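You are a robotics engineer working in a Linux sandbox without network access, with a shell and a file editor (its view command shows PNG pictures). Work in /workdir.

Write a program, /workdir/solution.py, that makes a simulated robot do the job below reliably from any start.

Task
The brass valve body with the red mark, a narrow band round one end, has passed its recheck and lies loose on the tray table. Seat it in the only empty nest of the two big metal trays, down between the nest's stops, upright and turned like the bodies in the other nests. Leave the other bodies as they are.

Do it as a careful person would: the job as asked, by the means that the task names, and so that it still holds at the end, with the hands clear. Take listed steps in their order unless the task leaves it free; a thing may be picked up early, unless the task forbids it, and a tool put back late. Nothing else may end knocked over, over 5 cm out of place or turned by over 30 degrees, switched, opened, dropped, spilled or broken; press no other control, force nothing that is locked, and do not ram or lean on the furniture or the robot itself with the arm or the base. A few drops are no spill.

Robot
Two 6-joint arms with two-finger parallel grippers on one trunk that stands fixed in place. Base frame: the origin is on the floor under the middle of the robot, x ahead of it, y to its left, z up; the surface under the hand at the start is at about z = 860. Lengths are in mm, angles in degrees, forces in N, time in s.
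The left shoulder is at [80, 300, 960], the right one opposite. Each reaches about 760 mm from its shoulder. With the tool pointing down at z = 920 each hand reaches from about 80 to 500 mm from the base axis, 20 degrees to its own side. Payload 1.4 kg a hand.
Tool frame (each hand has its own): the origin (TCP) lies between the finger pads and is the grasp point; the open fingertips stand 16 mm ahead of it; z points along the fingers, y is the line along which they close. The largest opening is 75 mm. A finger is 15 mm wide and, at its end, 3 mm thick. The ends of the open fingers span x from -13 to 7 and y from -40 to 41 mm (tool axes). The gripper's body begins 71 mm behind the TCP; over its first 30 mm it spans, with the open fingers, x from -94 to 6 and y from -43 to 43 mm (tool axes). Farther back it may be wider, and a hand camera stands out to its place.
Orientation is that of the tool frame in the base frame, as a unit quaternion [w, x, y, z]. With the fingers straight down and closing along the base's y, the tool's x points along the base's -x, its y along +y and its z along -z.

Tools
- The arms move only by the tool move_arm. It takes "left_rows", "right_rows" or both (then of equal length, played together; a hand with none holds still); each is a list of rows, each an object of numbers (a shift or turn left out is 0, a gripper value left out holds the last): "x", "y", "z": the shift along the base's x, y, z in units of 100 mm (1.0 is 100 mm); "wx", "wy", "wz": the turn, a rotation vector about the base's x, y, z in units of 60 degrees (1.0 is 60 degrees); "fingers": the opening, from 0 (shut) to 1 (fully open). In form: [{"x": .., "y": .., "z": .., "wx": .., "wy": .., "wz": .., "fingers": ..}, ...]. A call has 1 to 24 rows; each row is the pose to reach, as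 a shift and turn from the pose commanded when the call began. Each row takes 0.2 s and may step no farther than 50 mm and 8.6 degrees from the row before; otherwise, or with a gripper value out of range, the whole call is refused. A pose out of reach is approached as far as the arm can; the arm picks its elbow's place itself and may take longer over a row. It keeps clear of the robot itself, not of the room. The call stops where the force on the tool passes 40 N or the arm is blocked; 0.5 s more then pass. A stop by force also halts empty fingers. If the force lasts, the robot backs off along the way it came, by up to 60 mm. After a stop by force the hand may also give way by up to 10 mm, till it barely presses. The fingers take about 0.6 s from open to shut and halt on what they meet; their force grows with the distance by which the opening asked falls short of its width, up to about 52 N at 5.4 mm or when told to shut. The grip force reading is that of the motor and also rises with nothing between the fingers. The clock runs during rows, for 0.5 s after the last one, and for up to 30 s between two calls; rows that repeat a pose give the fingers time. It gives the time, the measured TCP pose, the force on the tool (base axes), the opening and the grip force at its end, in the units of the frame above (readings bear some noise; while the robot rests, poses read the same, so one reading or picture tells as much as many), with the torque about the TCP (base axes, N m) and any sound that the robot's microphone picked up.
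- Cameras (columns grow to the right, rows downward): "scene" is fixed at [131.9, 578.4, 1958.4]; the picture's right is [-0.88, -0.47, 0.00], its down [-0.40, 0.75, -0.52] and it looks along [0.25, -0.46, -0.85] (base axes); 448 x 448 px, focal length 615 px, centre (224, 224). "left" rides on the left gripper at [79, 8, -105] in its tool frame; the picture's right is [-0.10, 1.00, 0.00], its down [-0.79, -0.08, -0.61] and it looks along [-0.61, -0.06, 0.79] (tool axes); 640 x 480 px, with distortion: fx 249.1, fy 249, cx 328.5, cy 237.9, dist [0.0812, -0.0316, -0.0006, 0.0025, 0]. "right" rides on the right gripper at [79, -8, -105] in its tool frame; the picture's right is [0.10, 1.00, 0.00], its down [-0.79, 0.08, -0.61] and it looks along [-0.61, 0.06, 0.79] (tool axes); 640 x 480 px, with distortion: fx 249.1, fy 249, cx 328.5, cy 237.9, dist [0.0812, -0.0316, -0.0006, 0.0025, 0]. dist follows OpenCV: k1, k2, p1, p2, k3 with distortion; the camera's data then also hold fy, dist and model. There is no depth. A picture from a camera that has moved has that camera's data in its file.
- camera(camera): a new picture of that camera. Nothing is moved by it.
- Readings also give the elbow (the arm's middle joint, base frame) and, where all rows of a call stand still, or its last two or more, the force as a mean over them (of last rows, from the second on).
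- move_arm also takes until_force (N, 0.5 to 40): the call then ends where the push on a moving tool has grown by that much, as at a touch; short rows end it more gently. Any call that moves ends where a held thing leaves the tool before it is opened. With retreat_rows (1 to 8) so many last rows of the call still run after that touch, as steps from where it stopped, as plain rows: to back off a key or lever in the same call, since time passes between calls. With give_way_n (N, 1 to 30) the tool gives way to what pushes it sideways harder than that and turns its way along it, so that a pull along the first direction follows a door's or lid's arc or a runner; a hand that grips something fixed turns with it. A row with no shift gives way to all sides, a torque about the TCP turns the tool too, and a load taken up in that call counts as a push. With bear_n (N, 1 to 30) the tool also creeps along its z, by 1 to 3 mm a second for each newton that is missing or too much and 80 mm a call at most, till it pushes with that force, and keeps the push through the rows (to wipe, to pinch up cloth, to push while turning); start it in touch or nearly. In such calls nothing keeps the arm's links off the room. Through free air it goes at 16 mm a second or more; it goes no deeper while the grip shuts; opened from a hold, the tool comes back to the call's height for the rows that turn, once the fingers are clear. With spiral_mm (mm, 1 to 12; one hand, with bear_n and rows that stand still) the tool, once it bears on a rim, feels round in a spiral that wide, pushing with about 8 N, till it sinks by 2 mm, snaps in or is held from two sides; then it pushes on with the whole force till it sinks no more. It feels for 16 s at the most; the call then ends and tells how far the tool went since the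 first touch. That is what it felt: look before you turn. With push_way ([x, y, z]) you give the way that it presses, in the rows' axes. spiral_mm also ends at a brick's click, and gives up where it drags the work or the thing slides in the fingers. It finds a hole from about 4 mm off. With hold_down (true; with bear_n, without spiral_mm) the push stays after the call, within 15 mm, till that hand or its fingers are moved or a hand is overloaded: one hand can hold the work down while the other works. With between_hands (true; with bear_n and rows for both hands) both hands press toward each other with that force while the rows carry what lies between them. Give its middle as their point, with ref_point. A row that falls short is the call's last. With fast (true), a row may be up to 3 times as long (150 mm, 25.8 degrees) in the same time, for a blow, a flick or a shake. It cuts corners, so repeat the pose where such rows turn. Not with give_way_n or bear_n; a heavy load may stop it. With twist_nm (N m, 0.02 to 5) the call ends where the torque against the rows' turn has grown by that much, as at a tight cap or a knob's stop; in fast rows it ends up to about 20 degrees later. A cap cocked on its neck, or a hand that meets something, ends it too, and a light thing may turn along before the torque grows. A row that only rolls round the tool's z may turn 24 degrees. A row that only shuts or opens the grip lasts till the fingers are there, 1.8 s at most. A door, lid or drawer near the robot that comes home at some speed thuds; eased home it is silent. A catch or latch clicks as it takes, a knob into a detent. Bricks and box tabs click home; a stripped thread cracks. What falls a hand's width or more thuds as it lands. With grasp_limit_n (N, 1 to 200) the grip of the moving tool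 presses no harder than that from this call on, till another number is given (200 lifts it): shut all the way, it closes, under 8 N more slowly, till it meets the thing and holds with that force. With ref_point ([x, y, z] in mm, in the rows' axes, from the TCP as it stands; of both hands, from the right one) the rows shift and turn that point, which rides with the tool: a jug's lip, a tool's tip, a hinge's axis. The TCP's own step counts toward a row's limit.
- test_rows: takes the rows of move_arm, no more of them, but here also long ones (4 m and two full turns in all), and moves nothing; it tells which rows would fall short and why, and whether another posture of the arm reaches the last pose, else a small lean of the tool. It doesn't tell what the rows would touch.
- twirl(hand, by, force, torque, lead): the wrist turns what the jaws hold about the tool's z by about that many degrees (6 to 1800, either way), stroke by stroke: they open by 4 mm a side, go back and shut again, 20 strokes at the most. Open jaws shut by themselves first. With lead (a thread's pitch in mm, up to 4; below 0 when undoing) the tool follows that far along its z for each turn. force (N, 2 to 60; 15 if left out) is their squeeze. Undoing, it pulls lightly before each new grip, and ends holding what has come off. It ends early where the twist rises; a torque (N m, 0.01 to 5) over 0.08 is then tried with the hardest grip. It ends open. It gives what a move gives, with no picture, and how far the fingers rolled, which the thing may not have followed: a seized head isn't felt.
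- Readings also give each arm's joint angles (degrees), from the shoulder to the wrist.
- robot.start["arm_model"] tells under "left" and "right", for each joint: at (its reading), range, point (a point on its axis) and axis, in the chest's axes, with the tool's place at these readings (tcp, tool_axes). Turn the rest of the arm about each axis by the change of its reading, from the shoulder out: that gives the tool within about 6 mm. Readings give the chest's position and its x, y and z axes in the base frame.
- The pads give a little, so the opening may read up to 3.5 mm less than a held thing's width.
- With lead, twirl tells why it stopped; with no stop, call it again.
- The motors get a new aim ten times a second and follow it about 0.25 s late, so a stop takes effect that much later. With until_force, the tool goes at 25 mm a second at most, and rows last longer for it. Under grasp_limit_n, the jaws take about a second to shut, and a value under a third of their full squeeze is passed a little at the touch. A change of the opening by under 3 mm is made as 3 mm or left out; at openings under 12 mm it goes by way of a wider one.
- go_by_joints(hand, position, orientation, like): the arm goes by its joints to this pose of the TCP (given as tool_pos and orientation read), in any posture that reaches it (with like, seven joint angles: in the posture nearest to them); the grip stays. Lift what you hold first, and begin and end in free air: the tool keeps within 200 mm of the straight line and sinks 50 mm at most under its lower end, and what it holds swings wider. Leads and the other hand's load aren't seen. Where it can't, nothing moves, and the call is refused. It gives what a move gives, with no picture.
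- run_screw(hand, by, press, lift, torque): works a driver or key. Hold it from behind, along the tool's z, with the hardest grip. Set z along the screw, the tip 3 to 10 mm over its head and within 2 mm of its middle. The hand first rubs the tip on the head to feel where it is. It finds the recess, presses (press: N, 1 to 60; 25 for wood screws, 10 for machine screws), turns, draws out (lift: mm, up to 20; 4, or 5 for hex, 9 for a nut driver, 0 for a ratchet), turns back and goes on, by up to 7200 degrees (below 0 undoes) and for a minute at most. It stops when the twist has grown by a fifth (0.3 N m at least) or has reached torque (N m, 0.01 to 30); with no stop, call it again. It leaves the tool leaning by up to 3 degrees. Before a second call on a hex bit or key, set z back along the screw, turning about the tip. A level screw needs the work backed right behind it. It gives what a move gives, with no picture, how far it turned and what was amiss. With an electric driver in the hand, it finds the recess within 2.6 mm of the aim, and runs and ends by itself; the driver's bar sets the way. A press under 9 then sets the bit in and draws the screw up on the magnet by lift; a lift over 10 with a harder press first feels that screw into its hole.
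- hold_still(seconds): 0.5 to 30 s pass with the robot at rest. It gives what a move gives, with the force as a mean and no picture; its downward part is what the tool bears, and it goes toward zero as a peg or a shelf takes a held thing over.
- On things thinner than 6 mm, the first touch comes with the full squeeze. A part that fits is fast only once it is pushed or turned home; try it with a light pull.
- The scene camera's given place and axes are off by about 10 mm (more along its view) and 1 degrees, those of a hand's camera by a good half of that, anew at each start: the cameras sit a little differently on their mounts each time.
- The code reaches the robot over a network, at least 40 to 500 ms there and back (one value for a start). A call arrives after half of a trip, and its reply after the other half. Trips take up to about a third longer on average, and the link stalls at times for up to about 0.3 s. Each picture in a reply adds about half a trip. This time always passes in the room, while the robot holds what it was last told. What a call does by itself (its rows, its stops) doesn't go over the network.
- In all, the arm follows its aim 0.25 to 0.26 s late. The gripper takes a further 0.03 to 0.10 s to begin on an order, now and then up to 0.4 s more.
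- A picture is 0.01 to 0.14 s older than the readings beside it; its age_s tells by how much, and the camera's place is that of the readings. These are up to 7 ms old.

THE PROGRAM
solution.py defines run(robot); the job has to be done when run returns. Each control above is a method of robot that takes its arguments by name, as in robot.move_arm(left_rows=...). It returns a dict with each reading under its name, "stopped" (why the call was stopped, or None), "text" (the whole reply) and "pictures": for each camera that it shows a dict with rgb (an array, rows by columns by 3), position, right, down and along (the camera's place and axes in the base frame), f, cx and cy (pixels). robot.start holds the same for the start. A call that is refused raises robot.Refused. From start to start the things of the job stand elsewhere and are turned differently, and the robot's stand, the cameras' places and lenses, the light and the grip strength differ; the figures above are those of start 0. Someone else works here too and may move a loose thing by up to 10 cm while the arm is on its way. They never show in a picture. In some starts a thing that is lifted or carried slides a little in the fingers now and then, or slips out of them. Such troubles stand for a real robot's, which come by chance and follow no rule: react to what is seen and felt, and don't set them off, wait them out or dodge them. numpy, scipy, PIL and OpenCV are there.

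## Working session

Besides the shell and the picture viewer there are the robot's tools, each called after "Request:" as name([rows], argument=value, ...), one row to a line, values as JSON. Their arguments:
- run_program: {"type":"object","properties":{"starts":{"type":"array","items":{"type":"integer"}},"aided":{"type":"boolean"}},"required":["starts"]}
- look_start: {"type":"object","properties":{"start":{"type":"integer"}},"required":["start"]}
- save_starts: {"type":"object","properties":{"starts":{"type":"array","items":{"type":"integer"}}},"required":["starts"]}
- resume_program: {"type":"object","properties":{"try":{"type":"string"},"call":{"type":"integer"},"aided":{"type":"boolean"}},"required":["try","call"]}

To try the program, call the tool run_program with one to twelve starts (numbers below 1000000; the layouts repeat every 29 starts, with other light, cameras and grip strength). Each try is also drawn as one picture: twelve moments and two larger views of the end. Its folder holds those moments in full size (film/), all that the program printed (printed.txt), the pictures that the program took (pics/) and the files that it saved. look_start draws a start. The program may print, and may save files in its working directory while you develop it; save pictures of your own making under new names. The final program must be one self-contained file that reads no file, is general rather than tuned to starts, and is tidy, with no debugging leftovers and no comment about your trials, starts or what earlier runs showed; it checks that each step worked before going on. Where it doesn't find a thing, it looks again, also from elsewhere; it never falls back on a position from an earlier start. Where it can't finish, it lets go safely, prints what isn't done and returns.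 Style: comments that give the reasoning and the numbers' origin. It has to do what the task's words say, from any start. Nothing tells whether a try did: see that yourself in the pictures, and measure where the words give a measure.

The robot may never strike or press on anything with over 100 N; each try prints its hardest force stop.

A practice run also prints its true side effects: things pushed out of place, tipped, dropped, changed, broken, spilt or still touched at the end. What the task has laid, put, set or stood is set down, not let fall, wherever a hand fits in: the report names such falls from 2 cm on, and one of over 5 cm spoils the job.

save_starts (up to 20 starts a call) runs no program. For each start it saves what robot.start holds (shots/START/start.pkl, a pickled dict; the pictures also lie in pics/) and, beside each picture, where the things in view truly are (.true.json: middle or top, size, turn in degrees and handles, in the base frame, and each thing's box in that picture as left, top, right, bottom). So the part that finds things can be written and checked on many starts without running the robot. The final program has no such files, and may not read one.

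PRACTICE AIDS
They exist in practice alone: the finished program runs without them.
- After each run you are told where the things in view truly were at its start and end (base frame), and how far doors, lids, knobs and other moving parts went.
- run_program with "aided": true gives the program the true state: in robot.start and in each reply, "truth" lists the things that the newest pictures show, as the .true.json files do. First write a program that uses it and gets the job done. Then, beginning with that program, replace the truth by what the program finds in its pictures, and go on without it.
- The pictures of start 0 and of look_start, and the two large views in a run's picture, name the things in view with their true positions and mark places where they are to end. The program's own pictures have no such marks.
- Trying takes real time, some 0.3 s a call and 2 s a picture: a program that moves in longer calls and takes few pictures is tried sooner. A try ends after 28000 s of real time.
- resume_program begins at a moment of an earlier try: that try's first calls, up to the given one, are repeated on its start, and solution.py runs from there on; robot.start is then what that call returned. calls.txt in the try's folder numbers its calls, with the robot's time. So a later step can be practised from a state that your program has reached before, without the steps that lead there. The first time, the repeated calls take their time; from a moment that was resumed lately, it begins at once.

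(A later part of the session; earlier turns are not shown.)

```bash
cd /workdir; cat src/a_vision.py
```

```text
"""Seat the red-marked brass valve body in the empty nest of the trays.

The nest lies too far out for a hand that points straight down, so the body is
taken by its upright port with a leaning hand.  Where no single grip serves both
the body's place and the nest, the body is first set down nearer and turned.
The arms' readings are off by degrees, so every grip and every set-down is aimed
by fitting models of the body and the nests to the hand camera's pictures.

Lengths are in mm and poses are 4x4 matrices.  The body's frame has its origin
under the upright port, on the surface that the body rests on, x toward the red
band and the branch along -y.  A nest's frame is that of a body seated in it.
"""
from collections import namedtuple

import cv2
import numpy as np
from numpy.linalg import inv, norm
from scipy.ndimage import map_coordinates, maximum_filter
from scipy.optimize import least_squares
from scipy.spatial import ConvexHull
from scipy.spatial.transform import Rotation

TABLE_Z = 860.0          # from the robot's description
TRAY_Z = TABLE_Z + 20.0  # the trays' top
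# Sizes of the body and the trays, measured in calibrated close-up pictures.
BODY_TOP = 50.6          # the upright port's rim
TUBE_Z = 11.3            # the axis of the run and the branch
STOP_TOP = 8.0           # the stops leave about 5 mm round a seated body
PITCH = np.array([70.0, -44.55])  # nests lie at PITCH * (i, j), with i + j even
NEIGHBOURS = PITCH * np.array([(1, 1), (1, -1), (-1, 1), (-1, -1), (0, 2), (0, -2)])
TRAY_MARGIN = 55.0       # from the front row of nests to the tray's edge


# ---------------------------------------------------------------- poses

def pose(R, p):
    R, p = np.asarray(R, float), np.asarray(p, float)
    T = np.zeros(np.broadcast_shapes(R.shape[:-2], p.shape[:-1]) + (4, 4))
    T[..., :3, :3], T[..., :3, 3], T[..., 3, 3] = R, p, 1
    return T


def euler(order, *angles):
    """Rotation matrices from angles in degrees, broadcast against each other."""
    a = np.stack(np.broadcast_arrays(*angles), -1).astype(float)
    R = Rotation.from_euler(order, a.reshape(-1, len(order)), degrees=True)
    return R.as_matrix().reshape(a.shape[:-1] + (3, 3))


def shift(x=0.0, y=0.0, z=0.0):
    return pose(np.eye(3), [x, y, z])


def upright(p, yaw):
    return pose(euler("Z", yaw), p)


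def yaw_of(T):
    return np.degrees(np.arctan2(T[1, 0] - T[0, 1], T[0, 0] + T[1, 1]))


def tilt_of(T):
    return np.degrees(np.arccos(np.clip(T[2, 2], -1, 1)))


def apply(T, X):
    return np.asarray(X, float) @ np.swapaxes(T[..., :3, :3], -1, -2) + (
        T[:3, 3] if T.ndim == 2 else T[..., None, :3, 3])


def nudge(d):
    """The pose of a shift (mm) and a rotation vector (degrees) in one 6-vector."""
    return pose(Rotation.from_rotvec(d[..., 3:], degrees=True).as_matrix(), d[..., :3])


def offset(A, B):
    """The 6-vector d with A @ nudge(d) == B."""
    D = inv(A) @ B
    return np.r_[D[:3, 3], Rotation.from_matrix(D[:3, :3]).as_rotvec(degrees=True)]


def near(A, B, mm, degrees):
    d = offset(A, B)
    return norm(d[:3]) < mm and norm(d[3:]) < degrees


# ---------------------------------------------------------------- models

# What a surface looks like.  Each face of a steel stop counts on from STEEL.
NOTHING, THREAD, CASTING, BORE, BAND, END_FACE, HAND, STEEL = range(8)
EDGE_STEP = 2.0  # spacing of the points along a model's edges


class Round:
    """A frustum from s[0] to s[1] along an axis; its far end may show a bore."""

    def __init__(self, origin, axis, s, r, kind, bore=0.0):
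        self.origin, self.axis = np.array(origin, float), np.array(axis, float)
        self.s, self.r, self.kind, self.bore = s, np.broadcast_to(r, 2), kind, bore
        u = np.cross(self.axis, [1, 0, 0] if axis[2] else [0, 0, 1])
        a = np.linspace(0, 2 * np.pi, int(66 / EDGE_STEP), endpoint=False)
        out = np.outer(np.cos(a), u) + np.outer(np.sin(a), np.cross(self.axis, u))
        rings = list(zip(self.s, self.r)) + ([(s[1], bore)] if bore else [])
        self.points = np.vstack([self.origin + at * self.axis + radius * out for at, radius in rings])
        self.tangents = np.tile(np.cross(self.axis, out), (len(rings), 1))

    def hit(self, eye, rays):
        (s0, s1), (r0, r1) = self.s, self.r
        taper = (r1 - r0) / (s1 - s0)
        eye_s, ray_s = (eye - self.origin) @ self.axis, rays @ self.axis
        eye_r = eye - self.origin - eye_s * self.axis
        ray_r = rays - ray_s[:, None] * self.axis
        radius = r0 + taper * (eye_s - s0)
        a = (ray_r ** 2).sum(1) - (taper * ray_s) ** 2
        b = ray_r @ eye_r - taper * ray_s * radius
        kind = np.full(len(rays), self.kind)
        with np.errstate(all="ignore"):
            t = (-b - np.sqrt(b * b - a * (eye_r @ eye_r - radius ** 2))) / a
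            s = eye_s + t * ray_s
            t = np.where((s >= s0) & (s <= s1) & (t > 0), t, np.inf)
            if not s0 <= eye_s <= s1:
                end = int(eye_s > s1)
                t_end = (self.s[end] - eye_s) / ray_s
                r_end = norm(eye_r + t_end[:, None] * ray_r, axis=1)
                on_end = (r_end <= self.r[end]) & (t_end > 0) & (t_end < t)
                t = np.where(on_end, t_end, t)
                if end and self.bore:
                    kind[on_end] = np.where(r_end[on_end] < self.bore, BORE, END_FACE)
        return t, kind

    def edges(self, eye):
        """The rims and, for a cylinder, the two lines where the sight grazes it."""
        if self.r[0] != self.r[1]:
            return self.points, self.tangents
        out = eye - self.origin - (eye - self.origin) @ self.axis * self.axis
        cos = min(self.r[0] / norm(out), 1.0)
        out, side = out / norm(out), np.cross(self.axis, out / norm(out))
        line = self.origin + np.outer(np.arange(self.s[0] + 1, self.s[1], EDGE_STEP), self.axis)
        limbs = [line + self.r[0] * (cos * out + k * np.sqrt(1 - cos ** 2) * side) for k in (-1, 1)]
        return (np.vstack([self.points] + limbs),
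                np.vstack([self.tangents, np.tile(self.axis, (2 * len(line), 1))]))


class Convex:
    """The convex hull of some corners."""

    def __init__(self, corners, kind):
        self.planes = np.unique(ConvexHull(corners).equations.round(6), axis=0)
        self.kind = kind

    def hit(self, eye, rays):
        slope = rays @ self.planes[:, :3].T
        with np.errstate(all="ignore"):
            t = -(self.planes[:, :3] @ eye + self.planes[:, 3]) / slope
        enter = np.where(slope < 0, t, -np.inf)
        first, leave = enter.max(1), np.where(slope >= 0, t, np.inf).min(1)
        kind = self.kind + enter.argmax(1) * (self.kind == STEEL)
        return np.where((first < leave) & (first > 0), first, np.inf), kind


def along_lines(lines, step):
    """Points and tangents along straight pieces given by their two ends."""
    points, tangents = [], []
    for a, b in np.array(lines, float):
        n = max(1, round(norm(b - a) / step))
        points.append(a + np.outer((np.arange(n) + 0.5) / n, b - a))
        tangents.append(np.tile((b - a) / norm(b - a), (n, 1)))
    return np.vstack(points), np.vstack(tangents)


class Prism(Convex):
    """An upright prism over a convex outline."""

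    def __init__(self, outline, z, kind):
        low, high = (np.c_[outline, np.full(len(outline), level)] for level in z)
        super().__init__(np.vstack([low, high]), kind)
        self.lines = along_lines([*zip(low, np.roll(low, 1, 0)), *zip(high, np.roll(high, 1, 0)),
                                  *zip(low, high)], EDGE_STEP)

    def edges(self, eye):
        return self.lines


def body_model():
    """Three like threaded tubes, and the upright port with its hexagon."""
    parts = []
    hub, foot, up = (0, 0, TUBE_Z), (0, 0, 0), (0, 0, 1)
    for axis in ((1, 0, 0), (-1, 0, 0), (0, -1, 0)):
        parts += [Round(hub, axis, (0, 21.4), 10.5, CASTING),
                  Round(hub, axis, (21.4, 25), 10.5, THREAD),
                  Round(hub, axis, (25, 36.3), 11.25, THREAD),
                  Round(hub, axis, (36.3, 38), (11.25, 10), THREAD, bore=6.9)]
    corners = np.radians(np.arange(30, 360, 60))
    return parts + [Round(foot, up, (3, 27.3), 12.5, CASTING),
                    Prism(15.8 * np.c_[np.cos(corners), np.sin(corners)], (27.3, 34.9), CASTING),
                    Round(foot, up, (34.9, 39.3), 11.8, THREAD),
                    Round(foot, up, (39.3, 48.8), 14, THREAD),
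                    Round(foot, up, (48.8, BODY_TOP), (14, 11.8), THREAD, bore=10.15)]


PLAIN_BODY = body_model()
RED_BAND = Round((0, 0, TUBE_Z), (1, 0, 0), (25, 28.8), 11.7, BAND)
MARKED_BODY = PLAIN_BODY + [RED_BAND]
# A nest is a bar behind the run and a wedge on each side of the branch.
WEDGE = np.array([(16.5, -16.5), (28.5, -16.5), (28.5, -19), (19, -27.5), (16.5, -27.5)])
STOPS = [Prism(outline, (0, STOP_TOP), STEEL)
         for outline in (np.array([(-20, 17), (20, 17), (20, 21), (-20, 21)]), WEDGE, WEDGE * [-1, 1])]
FULL_NEST = PLAIN_BODY + STOPS
BODY_MIDDLE = np.array([0, 0, 20.0])

# A model with its pose; a ball of this radius round BODY_MIDDLE holds all of it.
Thing = namedtuple("Thing", "parts pose radius", defaults=[48.0])


def placed(T, things):
    return [thing._replace(pose=T @ thing.pose) for thing in things]


def hand_model(opening):
    """The fingers and the gripper in the tool frame, a little too big, to mask them out."""
    face = np.array([(7, 18), (-9, 16), (-16, 7), (-96, -71), (7, -71)])
    thickness = 7 + (18 - face[:, 1]) * 0.3
    fingers = [Convex(np.vstack([np.c_[face[:, 0], side * (opening / 2 - 2 + k * thickness), face[:, 1]]
                                 for k in (0, 1)]), HAND) for side in (-1, 1)]
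    gripper = Convex([(x, y, z) for x in (-96, 12) for y in (-55, 55) for z in (-200, -58)], HAND)
    return Thing(fingers + [gripper], np.eye(4), np.inf)


def cast(things, rays):
    """Depth and kind of what each ray from the camera meets first."""
    depth, kind = np.full(len(rays), np.inf), np.full(len(rays), NOTHING)
    unit = rays / norm(rays, axis=1)[:, None]
    for thing in things:
        middle = apply(thing.pose, BODY_MIDDLE)
        close = np.nonzero(middle @ middle - (unit @ middle) ** 2 < thing.radius ** 2)[0]
        eye, local = inv(thing.pose)[:3, 3], rays[close] @ thing.pose[:3, :3]
        for part in thing.parts if len(close) else ():
            t, k = part.hit(eye, local)
            first = t < depth[close]
            depth[close[first]], kind[close[first]] = t[first], k[first]
    return depth, kind


# ---------------------------------------------------------------- pictures

class View:
    """A picture with its camera and the colour cues drawn from it."""

    def __init__(self, picture):
        axes = np.array([picture["right"], picture["down"], picture["along"]]).T
        self.pose = pose(Rotation.from_matrix(axes).as_matrix(), picture["position"])
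        self.focal = np.array([picture["f"], picture.get("fy", picture["f"])])
        self.centre = np.array([picture["cx"], picture["cy"]]) - 0.5
        self.distortion = np.array(picture.get("dist", np.zeros(5)), float)
        rgb = cv2.GaussianBlur(np.asarray(picture["rgb"], np.float32), (0, 0), 0.6) + 8
        self.size = np.array(rgb.shape[1::-1])
        self.light = rgb.mean(2)
        r, g, b = np.moveaxis(rgb * self.white_balance(rgb), 2, 0)
        # Ratios tell what a pixel is, whatever the light: on grey steel both are 0, log(g/b)
        # is 0.3 on threads and 0.6 on the casting, and log(r/g) is over 0.6 on the band.
        self.yellow, self.red = np.log(g / b), np.log(r / g)
        self.brass = np.clip(np.maximum(self.yellow - 0.07, self.red - 0.3) / 0.12, 0, 1)
        # Differences mix linearly across a blurred edge, so they tell where it lies.
        self.yellow_step, self.red_step = g - b, r - g

    def white_balance(self, rgb):
        """Gains that make the bare table and trays grey."""
        grid = np.stack(np.meshgrid(np.arange(300, 800, 6), np.arange(-400, 250, 6), TABLE_Z), -1)
        uv = self.project(apply(inv(self.pose), grid.reshape(-1, 3)))
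        u, v = uv[self.shows(uv)].astype(int).T
        pixels = rgb[v, u] if len(u) > 300 else rgb[::5, ::5].reshape(-1, 3)
        ratios = np.log(pixels[:, [1]] / pixels)[pixels.mean(1) >= np.percentile(pixels.mean(1), 30)]
        # Brass is yellower than any bare surface, so the bluer part of the sample is bare.
        bare = ratios[ratios[:, 2] <= np.percentile(ratios[:, 2], 25) + 0.08]
        return np.exp(np.median(bare, 0)).astype(np.float32)

    def project(self, X):
        z = np.maximum(X[..., 2], 1e-3)
        x, y = np.clip(X[..., 0] / z, -1.6, 1.6), np.clip(X[..., 1] / z, -1.6, 1.6)
        k1, k2, p1, p2, k3 = self.distortion
        r2 = np.minimum(x * x + y * y, 3.0)
        gain = 1 + r2 * (k1 + r2 * (k2 + r2 * k3))
        return self.centre + self.focal * np.stack(
            [x * gain + 2 * p1 * x * y + p2 * (r2 + 2 * x * x),
             y * gain + p1 * (r2 + 2 * y * y) + 2 * p2 * x * y], -1)

    def rays(self, uv):
        X = np.c_[(uv - self.centre) / self.focal, np.ones(len(uv))]
        for _ in range(8):
            X[:, :2] += (uv - self.project(X)) / self.focal
        return X

    def shows(self, uv, margin=1):
        return ((uv > margin) & (uv < self.size - 1 - margin)).all(-1)

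    def sample(self, image, uv):
        return map_coordinates(image, [uv[..., 1], uv[..., 0]], order=1, mode="nearest")

    def image_normals(self, X, tangents):
        uv = self.project(X)
        along = self.project(X + 0.1 * tangents) - uv
        return uv, np.c_[along[:, 1], -along[:, 0]] / (norm(along, axis=1)[:, None] + 1e-9)

    def slopes(self, image, uv, normals, radius):
        """The image's slope across edge points, at half-pixel steps out to radius."""
        across = np.arange(-radius - 1, radius + 1.01, 0.5)[:, None, None] * normals[:, None, None]
        sideways = np.array([-1, 0, 1])[:, None] * (normals[:, ::-1] * [-1, 1])[:, None, None]
        profile = self.sample(image, uv[:, None, None] + across + sideways).mean(2)
        return profile[:, 2:] - profile[:, :-2]


def strongest(slopes, radius):
    """Offset and weight of the best peak in each row of slopes; 1 is a clear edge."""
    at = np.arange(-radius, radius + 0.01, 0.5)
    left, mid, right = slopes[:, :-2], slopes[:, 1:-1], slopes[:, 2:]
    peaks = np.where((mid > left) & (mid >= right), np.sqrt(np.maximum(mid, 0)), 0)
    pick = np.arange(len(mid)), (peaks * np.exp(-0.5 * (at / radius) ** 2)).argmax(1)
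    a, b, c = left[pick], mid[pick], right[pick]
    found = at[pick[1]] + 0.25 * np.clip((a - c) / (a - 2 * b + c - 1e-9), -1, 1)
    return found, np.where((peaks[pick] > 0) & (b > 0.25), np.minimum(b, 1), 0)


def visible_edges(view, T, things, others):
    """Edge points of things (posed in the frame T) that show, with the kinds on their two sides."""
    scene = placed(T, things) + others
    X, tangents = [], []
    for thing in things:
< truncated lines 328-339 >
...iew.rays(np.vstack([uv - 0.05 * normals, uv + 0.05 * normals])))
    depth, kinds = depth.reshape(2, -1), kinds.reshape(2, -1)
    # An end face mirrors its surroundings, so only its edge to the bore can be relied on.
    vague = (kinds == END_FACE).any(0) & ~(kinds == BORE).any(0)
    keep = ((kinds[0] != kinds[1]) & (abs(depth.min(0) - X[:, 2]) < 1.2)
            & ~vague & ~(kinds == HAND).any(0))
    return apply(inv(T), X[keep]), uv[keep], normals[keep], kinds[:, keep]


def match_edges(view, uv, normals, kinds, radius):
    """Search across each edge point in the cue that tells its two sides apart."""
    def rise(flags):
        return np.sign(np.diff(flags.astype(int), axis=0)).T

    yellowness = 2 * (kinds == CASTING) + (kinds == THREAD)
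    # The divisors are the slopes, in grey levels a pixel, of a faint but clear edge.
    slopes = view.slopes(view.yellow_step, uv, normals, radius) * rise(yellowness) / 6
    light = view.slopes(view.light, uv, normals, radius)
    red = view.slopes(view.red_step, uv, normals, radius)
    steel = ((kinds >= STEEL) | (kinds == NOTHING)).all(0)
    # Steel is brighter or darker than the tray by what it mirrors, and its edges lie close
    # together: it counts only once the brass has brought the model near.
    slopes[steel] = abs(light[steel]) / 10 * (radius <= 3)
    for kind, cue in ((BORE, -light / 15), (BAND, red / 9)):
        touches = (kinds == kind).any(0)
        slopes[touches] = (cue * rise(kinds == kind))[touches]
    return (*strongest(slopes, radius), steel)


def solve_step(view, T, X, normals, found, weights, radius, prior, spread):
    """Move T so that the points X meet their edges; outliers count little."""
    uv = view.project(apply(T, X))
    J = np.stack([((view.project(apply(T @ nudge(d), X)) - uv) * normals).sum(1) * 100
                  for d in np.eye(6) / 100], 1)
    # Neighbouring edge points err together, so the prior is weighed against groups of ten.
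    pull, back, d = 10 / np.asarray(spread, float) ** 2, offset(T, prior), np.zeros(6)
    for _ in range(6):
        w = weights / (1 + ((found - J @ d) / (radius / 4)) ** 2) * 4 / radius
        d = np.linalg.solve((J.T * w) @ J + np.diag(pull), (J.T * w) @ found + pull * back)
    return T @ nudge(d), (weights > 0) & (abs(found - J @ d) < 1.0)


# support: the share of the brass edges that were met; steel: that of the first thing's stops.
Fit = namedtuple("Fit", "pose support steel")


def fit_edges(view, T, things, others, radii, spread=(15, 15, 15, 8, 8, 8)):
    """Refine T, the pose of things in the camera, searching ever closer to their edges."""
    prior = T
    for radius in radii:
        X, uv, normals, kinds = visible_edges(view, T, things, others)
        if len(X) < 30:
            return Fit(T, 0.0, 0.0)
        found, weights, steel = match_edges(view, uv, normals, kinds, radius)
        # The stops are exact, while each seated body lies a little its own way.
        T, met = solve_step(view, T, X, normals, found, weights * (1 + 2 * steel), radius, prior, spread)
    own = steel & (abs(X[:, :2]) < 30).all(1)
    return Fit(T, met[~steel].sum() / max((~steel).sum(), 30), met[own].sum() / max(own.sum(), 10))


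def fit_mask(view, T, things, others, spread, ground=None):
    """Bring T roughly into place by a random search that lays the model's brass on the picture's.

    Bare points are taken on the plane that the things stand on, where ground(points) holds.
    """
    rng = np.random.default_rng(0)
    spread, prior = np.asarray(spread, float), T
    step = 3 if len(things) == 1 else 6
    grid = np.stack(np.meshgrid(*(np.arange(2, n, step) for n in view.size)), -1)
    rays = view.rays(grid.reshape(-1, 2).astype(float))
    for blur, scale in ((4, 1.0), (2, 0.4)):
        depth, kind = cast(placed(T, things), rays)
        hidden = cast(others, rays)[0] < np.minimum(depth, 1e6)
        brass = (kind != NOTHING) & (kind < HAND)
        mask, box = brass.reshape(grid.shape[:2]).astype(np.uint8), np.ones((7, 7))
        use = (cv2.dilate(mask, box) != cv2.erode(mask, box)).ravel() & ~hidden
        to_ground = (T[:3, 3] @ T[:3, 2]) / (rays @ T[:3, 2] - 1e-9)
        depth = np.where(brass, depth, to_ground)
        X = apply(inv(T), rays * depth[:, None])
        use &= brass | ((depth > 0) & (ground(X) if ground else norm(X, axis=1) < 200))
        if use.sum() < 30:
            return T
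        X, label = X[use], np.where(brass[use], 1.0, -1.0)
        image = 2 * view.brass - 1
        covered = cv2.resize((hidden & ~brass).reshape(mask.shape).astype(np.uint8), None, fx=step, fy=step)
        image[:covered.shape[0], :covered.shape[1]] *= 1 - covered[:image.shape[0], :image.shape[1]]
        image = cv2.GaussianBlur(image, (0, 0), blur)
        mean, cov = np.zeros(6), np.diag((spread * scale) ** 2)
        for _ in range(14):
            tries = rng.multivariate_normal(mean, cov, 250)
            uv = view.project(apply(T @ nudge(tries), X))
            u, v = np.moveaxis(np.clip(uv + 0.5, 0, view.size - 1).astype(int), -1, 0)
            score = (image[v, u] * view.shows(uv) * label).mean(1)
            score -= 0.004 * (((tries + offset(prior, T)) / spread) ** 2).sum(1)
            best = tries[np.argsort(-score)[:25]]
            mean, cov = best.mean(0), 0.6 * np.cov(best.T) + 0.3 * cov
        T = T @ nudge(mean)
    return T


def overlap(view, T, thing, others):
    """How well the outline of a body at T covers the brass round about it: 1 at best."""
    middle = apply(T, BODY_MIDDLE)
    span = np.linspace(-55, 55, 45)
    uv = view.project(middle + np.stack(np.meshgrid(span, span, 0), -1).reshape(-1, 3))
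    uv = uv[view.shows(uv)]
    rays, brass = view.rays(uv), view.sample(view.brass, uv)
    own, other = cast(placed(T, [thing]), rays)[0], cast(others, rays)[0]
    return brass[own < other].sum() / ((own < other).sum() + brass[np.isinf(own) & np.isinf(other)].sum() + 1)


def band_share(view, T, others):
    """The share of red where the band of a body at T should show; None if it is hidden."""
    ring = RED_BAND.points.reshape(2, -1, 3)
    uv = view.project(apply(T, np.vstack([ring[0] * k + ring[1] * (1 - k) for k in (0.35, 0.65)])))
    uv = uv[view.shows(uv)]
    uv = uv[cast([Thing(MARKED_BODY, T)] + others, view.rays(uv))[1] == BAND]
    return (view.sample(view.red, uv) > 0.45).mean() if len(uv) >= 12 else None


# ---------------------------------------------------------------- searching

def body_candidates(view, camera, places, count):
    """The upright poses, at the given places, that look most like a body standing free."""
    ends = np.array([(38, 0, TUBE_Z), (-38, 0, TUBE_Z), (0, -38, TUBE_Z), (0, 0, BODY_TOP)])
    hub = np.array([0, 0, TUBE_Z])
    solid = np.vstack([hub + k * (ends - hub) for k in (0.4, 0.6, 0.8)])
    free = np.array([(r * np.cos(a), r * np.sin(a), TUBE_Z)
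                     for r, n in ((27, 16), (36, 16), (52, 12)) for a in np.arange(n) * 2 * np.pi / n])
    to_camera = inv(camera)

    def brass_at(X):
        uv = view.project(X)
        return np.where(view.shows(uv), view.sample(view.brass, uv), 0.4)

    def score(T):
        T = to_camera @ T
        inside, outside = apply(T, solid), apply(T, free)
        # A free point counts unless the sight to it passes through the body.
        sight = outside / norm(outside, axis=-1, keepdims=True)
        core = np.concatenate([inside, apply(T, np.vstack([hub + 0.95 * (ends - hub), hub]))], 1)
        miss = (core ** 2).sum(-1)[:, None] - (sight @ core.transpose(0, 2, 1)) ** 2
        clear = miss.min(-1) > 16.0 ** 2
        bare = (brass_at(outside) * clear).sum(1) / np.maximum(clear.sum(1), 1)
        return brass_at(inside).mean(1) - 1.5 * bare

    column = brass_at(apply(to_camera, places[:, None] + [(0, 0, z) for z in (12, 26, 40)])).mean(1)
    ring = brass_at(apply(to_camera, places[:, None] + 1.3 * free[-12:])).mean(1)
    likely = np.argsort(ring - column)[:300]
    places = places[likely[column[likely] > 0.5]]
    if not len(places):
        return []
    poses = upright(places[:, None], np.arange(0, 360, 12.0)).reshape(-1, 4, 4)
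    scores, best = score(poses), []
    while len(best) < count and scores.max() > 0.4:
        best.append(poses[scores.argmax()])
        scores[(norm(poses[:, :2, 3] - best[-1][:2, 3], axis=1) < 25)
               & (poses[:, :3, 0] @ best[-1][:3, 0] > 0.75)] = -1
    return best


def find_ports(view):
    """Where the upright ports of the seated bodies are: a dark brown disc in a bright rim."""
    xs, ys = np.arange(400, 1150, 2.0), np.arange(-750, 600, 2.0)
    grid = np.stack(np.meshgrid(xs, ys, TRAY_Z + BODY_TOP), -1)[:, :, 0]
    uv = view.project(apply(inv(view.pose), grid))
    r = np.hypot(*np.mgrid[-7:8, -7:8]) * 2
    disc, rim = (m / m.sum() for m in (r < 7, (r > 10.5) & (r < 14)))
    brown = cv2.filter2D(view.sample(view.yellow + view.red, uv), -1, disc - rim)
    dark = cv2.filter2D(view.sample(np.log(view.light), uv), -1, rim - disc)
    score = np.sqrt(np.maximum(brown, 0) * np.maximum(dark, 0)) * view.shows(uv, 3)
    score *= cv2.filter2D(view.sample(view.brass, uv), -1, disc + rim) > 0.8
    peaks = (score == maximum_filter(score, 21)) & (score > max(0.2, 0.45 * score.max()))
    return grid[peaks][:, :2]


def pattern_yaw(view, ports):
    """How the rows of nests run: by the steps between ports, and by where the bodies' runs point."""
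    yaws = np.arange(0, 180, 0.5)
    pairs = (ports[:, None] - ports).reshape(-1, 2)
    pairs = pairs[abs(norm(pairs, axis=1) - 86) < 12]
    turned = NEIGHBOURS @ euler("Z", yaws)[:, :2, :2].transpose(0, 2, 1)
    spacing = np.exp(-((turned[:, :, None] - pairs) ** 2).sum(-1) / 32).sum((1, 2)) / max(len(pairs), 1)
    nests = upright(np.c_[ports, np.full(len(ports), TRAY_Z)][:, None], yaws)

    def brass(points):
        uv = view.project(apply(inv(view.pose) @ nests, [(x, y, TUBE_Z + 5) for x, y in points]))
        return view.sample(view.brass, uv).mean((0, 2))

    runs = brass([(-30, 0), (-22, 0), (30, 0), (22, 0)])
    gaps = brass([(-25, 25), (25, 25), (-25, -25), (25, -25)])
    return yaws[(spacing + runs - gaps).argmax()]


def stops_showing(view, nests):
    """For poses of a nest: how much more the light changes at its three stops than on its floor."""
    edges = np.hypot(*np.gradient(np.log(view.light)))

    def level(xs, ys):
        X = apply(inv(view.pose) @ nests, [(x, y, z) for x in xs for y in ys for z in (1, STOP_TOP)])
        return view.sample(edges, view.project(X)).mean(1) + 0.01

    stops = [level(range(-15, 16, 5), (17, 21))] + [level((18 * k, 24 * k), (-18, -24)) for k in (-1, 1)]
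    # A wedge may hide behind a body, whose edges must not count for more than the bar's.
    return np.cbrt(np.prod(np.minimum(stops, stops[0]), 0)) / level(range(-15, 16, 5), (2, 6))


def floor_is_bare(view, nest):
    """Whether the picture shows a nest's floor where the run would lie, and no brass on it."""
    floor = view.project(apply(inv(view.pose) @ nest, [(x, 5, 8) for x in (-24, -12, 0, 12, 24)]))
    return view.shows(floor).all() and view.sample(view.brass, floor).mean() < 0.6


def nest_candidates(view):
    """Gaps in the pattern of seated bodies that show stops, best first."""
    ports = find_ports(view)
    if len(ports) < 2:
        return []
    yaw = pattern_yaw(view, ports)
    turn = euler("Z", yaw)[:2, :2]
    proposed = (ports[:, None] + NEIGHBOURS @ turn.T).reshape(-1, 2)
    proposed = proposed[norm(proposed[:, None] - ports, axis=2).min(1) > 30]
    slack = np.array([(x, y, 0) for x in range(-4, 5) for y in range(-4, 5)])
    found = []
    while len(proposed):
        same = norm(proposed - proposed[0], axis=1) < 14
        site, proposed = np.r_[proposed[same].mean(0), TRAY_Z], proposed[~same]
        # A gap in a row that holds bodies is likelier than a site beyond the last row.
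        in_row = (abs((ports - site[:2]) @ turn) < [200, 15]).all(1).any()
        for nests in (upright(site + slack, yaw), upright(site + slack, yaw + 180)):
            showing = stops_showing(view, nests)
            nest = nests[showing.argmax()]
            if floor_is_bare(view, nest):
                found.append((np.log(showing.max()) + 0.3 * min(same.sum(), 3) + 0.6 * in_row, nest))
    found.sort(key=lambda item: -item[0])
    return [nest for _, nest in found[:4]]


def filled_sites(view, nest):
    """The sites (i, j) round a nest that show a body and hang together with it."""
    solid = np.array([(x, 0, TUBE_Z) for x in (-26, -16, 0, 16, 26)] + [(0, -18, TUBE_Z), (0, 0, 28)])
    sites, tried = [(0, 0)], {(0, 0)}
    for site in sites:
        for i, j in ((np.array(site) + NEIGHBOURS / PITCH).round().astype(int)).tolist():
            if (i, j) not in tried and max(abs(i), abs(j)) <= 4:
                tried.add((i, j))
                uv = view.project(apply(inv(view.pose) @ nest @ shift(*PITCH * (i, j)), solid))
                shown = view.shows(uv)
                if shown.sum() >= 3 and view.sample(view.brass, uv[shown]).mean() > 0.35:
                    sites.append((i, j))
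    return sites[1:]


def tray_model(sites):
    return [Thing(STOPS, np.eye(4))] + [Thing(FULL_NEST, shift(*PITCH * site)) for site in sites]


# The outline of the open finger at +y as its hand's camera sees it (tool frame), from
# the inner edge's root over the tip to the outer edge's root; measured in pictures.
FINGER_OUTLINE = np.array([
    (-27.5, 37.5, -15.1), (-20.2, 37.5, -3.3), (-13.1, 37.5, 5.9), (-7.2, 37.5, 12.5), (-2, 37.5, 15.2),
    (2.1, 37.5, 15.3), (4.3, 38.7, 16), (4.3, 40.3, 16), (5, 41, 10.7), (5, 42.1, 4.8), (5, 43.5, -4),
    (5, 46.5, -15.7), (5, 51.8, -28.7), (5, 57.3, -41.8)])


def fit_mount(views, mount):
    """Where the camera truly sits on the hand, from the open fingers' dark outline.

    Over several pictures the background averages out while the fingers stay.
    """
    view, light = views[0], np.log(np.mean([v.light for v in views], 0))
    outlines = FINGER_OUTLINE, FINGER_OUTLINE[::-1] * [1, -1, 1]
    X, tangents = along_lines([pair for o in outlines for pair in zip(o, o[1:])], 1.0)
    T = prior = inv(mount)
    normals = view.image_normals(apply(T, X), tangents @ T[:3, :3].T)[1]
    # The camera sits some 5 mm off, more along its view: try all such shifts first.
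    span = np.arange(-9, 9.1, 0.75)
    tries = pose(np.eye(3), np.stack(np.meshgrid(span, span, np.arange(-15, 16, 3.0)), -1).reshape(-1, 3)) @ T
    uv = view.project(apply(tries, X[::3]))
    rise = view.sample(light, uv + 1.5 * normals[::3]) - view.sample(light, uv - 1.5 * normals[::3])
    T = tries[np.clip(rise, -0.3, 0.3).mean(1).argmax()]
    for radius in (4, 3, 2, 2):
        found, weights = strongest(view.slopes(light, view.project(apply(T, X)), normals, radius) / 0.08, radius)
        T, met = solve_step(view, T, X, normals, found, weights, radius, prior, (15, 15, 15, 1.5, 1.5, 1.5))
    return inv(T) if met.mean() > 0.5 else None
```

```bash
cd /workdir; cat src/b_arm.py
```

```text
# ---------------------------------------------------------------- the arms

# Link sizes and joint ranges, from robot.start["arm_model"].  The six angles used here are
# swing, shoulder, the bends of elbow and wrist (0 is straight), wrist yaw and roll.
SHOULDER_OUT = 20.0
LINKS = np.array([263.9, 252.3, 74.0])
WRIST_IN_TOOL = np.array([-44.0, 0, -166.4])
LOWEST = np.array([-140, -88, 0, -74, -88, -118])
HIGHEST = np.array([140, 118, 161, 101, 88, 118])
# Friction makes a moving joint trail its command by about this much, measured by steps to and fro.
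PLAY = np.array([0.12, 0.52, 0.28, 0.35, 0.24, 0.28])
# The joints' stiffness in N mm a degree, from how far they yield under the body's weight.
STIFFNESS = np.array([1400, 1400, 1400, 175, 175, 175])
DOWN = euler("Y", 180)
FULL_OPENING = 75.0


def forward(q):
    """The tool's pose for joint angles, in a frame on the swing axis at the shoulder's height."""
    pitches = np.radians(np.cumsum(q[..., 1:4], -1))
    out, swing = SHOULDER_OUT + np.sin(pitches) @ LINKS, np.radians(q[..., 0])
    wrist = np.stack([out * np.cos(swing), out * np.sin(swing), np.cos(pitches) @ LINKS], -1)
    R = euler("Z", q[..., 0]) @ euler("YXZ", q[..., 1:4].sum(-1), q[..., 4], q[..., 5])
    return pose(R, wrist - R @ WRIST_IN_TOOL)


def joints(T):
    """The inverse of forward, elbow up; out of reach, the elbow's bend is 0."""
    x, y, z = np.moveaxis(T[..., :3, 3] + T[..., :3, :3] @ WRIST_IN_TOOL, -1, 0)
    swing = np.degrees(np.arctan2(y, x))
    R = euler("Z", -swing) @ T[..., :3, :3]
    pitch = np.arctan2(R[..., 0, 2], R[..., 2, 2]) % (2 * np.pi)
    yaw, roll = np.arcsin(np.clip(-R[..., 1, 2], -1, 1)), np.arctan2(R[..., 1, 0], R[..., 1, 1])
    upper, fore, wrist = LINKS
    out, up = np.hypot(x, y) - SHOULDER_OUT - wrist * np.sin(pitch), z - wrist * np.cos(pitch)
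    bend = np.arccos(np.clip((out ** 2 + up ** 2 - upper ** 2 - fore ** 2) / (2 * upper * fore), -1, 1))
    shoulder = np.arctan2(out, up) - np.arctan2(fore * np.sin(bend), upper + fore * np.cos(bend))
    return np.stack([swing, *np.degrees([shoulder, bend, pitch - shoulder - bend, yaw, roll])], -1)


def leaning(p, azimuth, lean):
    """A tool pose with level jaws whose fingers lean from straight down toward an azimuth."""
    return pose(euler("ZY", azimuth, -np.asarray(lean)) @ DOWN, p)


def attitude(T):
    """A tool's azimuth, the slant of its jaws' line, and its lean."""
    return Rotation.from_matrix(T[:3, :3] @ DOWN.T).as_euler("ZXY", degrees=True) * [1, 1, -1]


def glide(A, B, step):
    """Poses from A to B, about step mm apart, that start and end gently and keep a held body level."""
    a, b = np.r_[A[:3, 3], attitude(A)], np.r_[B[:3, 3], attitude(B)]
    count = int(1.5 * max(norm((b - a)[:3]) / step, norm((b - a)[3:]) / min(step / 3, 7))) + 2
    t = np.arange(1, count + 1)[:, None] / count
    way = a + (3 * t ** 2 - 2 * t ** 3) * (b - a)
    return pose(euler("ZXY", way[:, 3], way[:, 4], -way[:, 5]) @ DOWN, way[:, :3])


class Stuck(Exception):
    """The job cannot go on."""


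class Halted(Exception):
    """The robot ended a move early: something was in the way, or the body left the hand."""


# What a hand camera saw: the joint readings, the thing's pose in the camera, the height of
# the level surface under it, and how far (degrees) the fitted tilt can be trusted.
Sighting = namedtuple("Sighting", "q pose level doubt")


class Arm:
    """One arm.  Its methods take and give true poses, as far as its calibration knows them."""

    def __init__(self, robot, side):
        self.robot, self.side = robot, side
        start = robot.start
        swing, shoulder = np.array(start["arm_model"][side]["point"][:2]) + start["chest position"]
        self.base = shift(swing[0], swing[1], shoulder[2])
        self.bias = np.zeros(6)   # true joint angles less their readings
        self.drift = np.zeros(6)  # what the commands must add, beyond play and load
        self.load = 0.0           # the weight that the commands allow for, in N
        self.sightings, self.finger_views = [], []
        self.take(start)
        self.command = self.q
        self.given_mount = self.mount = inv(self.base @ forward(self.q)) @ View(start["pictures"][side]).pose

    def take(self, reply):
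        w, x, y, z = reply[self.side + "_orientation"]
        read = pose(Rotation.from_quat([x, y, z, w]).as_matrix(), reply[self.side + "_tool_pos"])
        self.q = joints(inv(self.base) @ read)
        self.opening = reply[self.side + "_gripper_width"]

    def tool(self):
        return self.base @ forward(self.q + self.bias)

    def strain(self, T):
        """0 for tool poses well inside the joints' ranges, 1 near their ends, infinite beyond."""
        true = joints(inv(self.base) @ T)
        room = np.minimum(true - self.bias - LOWEST, HIGHEST - true + self.bias)
        # Near a straight elbow, a few millimetres of reach take many degrees.
        room[..., 2] = np.minimum(room[..., 2], true[..., 2]) / 2
        return np.where((room > 7).all(-1), (np.maximum(25 - room, 0) ** 2).sum(-1) / 18 ** 2, np.inf)

    def send(self, commands, **fingers):
        """Play joint commands as rows, within the robot's limits of 24 rows, 50 mm and 8.6 degrees."""
        rows = [self.command]
        for q in commands:
            d = offset(forward(rows[-1]), forward(q))
            rows += list(np.linspace(rows[-1], q, int(max(norm(d[:3]) / 45, norm(d[3:]) / 8)) + 2)[1:])
        for first in range(1, len(rows), 20):
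            begin, part = forward(self.command), np.array(rows[first:first + 20])
            T = forward(part)
            turns = Rotation.from_matrix(T[:, :3, :3] @ begin[:3, :3].T).as_rotvec(degrees=True)
            values = np.c_[(T[:, :3, 3] - begin[:3, 3]) / 100, turns / 60].tolist()
            reply = self.robot.move_arm(**{self.side + "_rows": [
                dict(zip(("x", "y", "z", "wx", "wy", "wz"), row), **fingers) for row in values]})
            self.take(reply)
            self.command = part[-1]
            if reply["stopped"]:
                self.command = self.q
                raise Halted(reply["stopped"])

    def lead(self, q):
        """How far the commands must lie ahead of the angles q to hold the load there."""
        rise = (forward(q + 0.01 * np.eye(6))[:, 2, 3] - forward(q)[2, 3]) / np.radians(0.01)
        return self.drift + self.load * rise / STIFFNESS

    def move(self, target, step=25, free=True):
        """Go straight to target, leading each joint by its play; a free move also learns the drift."""
        way = joints(inv(self.base) @ glide(self.tool(), target, step)) - self.bias
        way = np.clip(way, LOWEST + 3, HIGHEST - 3)
        play, commands = self.command - self.q - self.lead(self.q), []
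        for q, change in zip(way, np.diff(way, axis=0, prepend=[self.q])):
            # The play is crossed within the first tenth of a degree or so of a joint's travel.
            play = np.clip(play + 12 * change, -PLAY, PLAY)
            commands.append(q + self.lead(q) + play)
        self.send(commands)
        if free:
            self.drift = self.drift + np.where(abs(play) > 0.99 * PLAY, 0.5 * (way[-1] - self.q), 0)

    def settle(self, target, step=25, mm=2.5):
        """Move, then correct by the readings what friction has left."""
        for _ in range(4):
            self.move(target, step)
            if near(self.tool(), target, mm, 1.5):
                return

    def bear(self, load):
        """Take up or hand over a weight on the spot.  A plain lift would drag the soft arm sideways."""
        self.load = load
        self.send(np.linspace(self.command, self.q + self.lead(self.q), 4)[1:])

    def set_fingers(self, share):
        self.send([self.command] * 2, fingers=share)

    def look(self):
        """A picture with the calibrated camera pose, and the hand as it stands in that picture."""
        view = View(self.robot.camera(camera=self.side)["pictures"][self.side])
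        self.q = joints(inv(self.base) @ view.pose @ inv(self.given_mount))
        if self.opening > FULL_OPENING - 1 and len(self.finger_views) < 6:
            self.finger_views.append(view)
            mount = fit_mount(self.finger_views, self.given_mount)
            self.mount = self.mount if mount is None else mount
        view.pose = self.tool() @ self.mount
        return view, placed(inv(self.mount), [hand_model(self.opening)])

    def seen(self, sighting, bias=None):
        """Where a sighted thing is."""
        bias = self.bias if bias is None else bias
        return self.base @ forward(sighting.q + bias) @ self.mount @ sighting.pose

    def calibrate(self, T, level, doubt):
        """Note a thing seen at T in the camera, and refit the joints' offsets so that all lie level."""
        self.sightings.append(Sighting(self.q, T, level, doubt))
        count = len(self.sightings)

        def misfit(bias):
            # The offsets are about 2 degrees.  They drift with posture, so old sightings fade.
            errors = [bias / 2]
            for age, sighting in enumerate(self.sightings[:-13:-1]):
                T = self.seen(sighting, bias)
                errors.append(np.r_[np.degrees(T[:2, 2]) / sighting.doubt, T[2, 3] - sighting.level] / (1 + age / 3))
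            return np.concatenate(errors)

        self.bias = least_squares(misfit, self.bias, loss="soft_l1", f_scale=3).x
        return self.sightings[count - 1]
```

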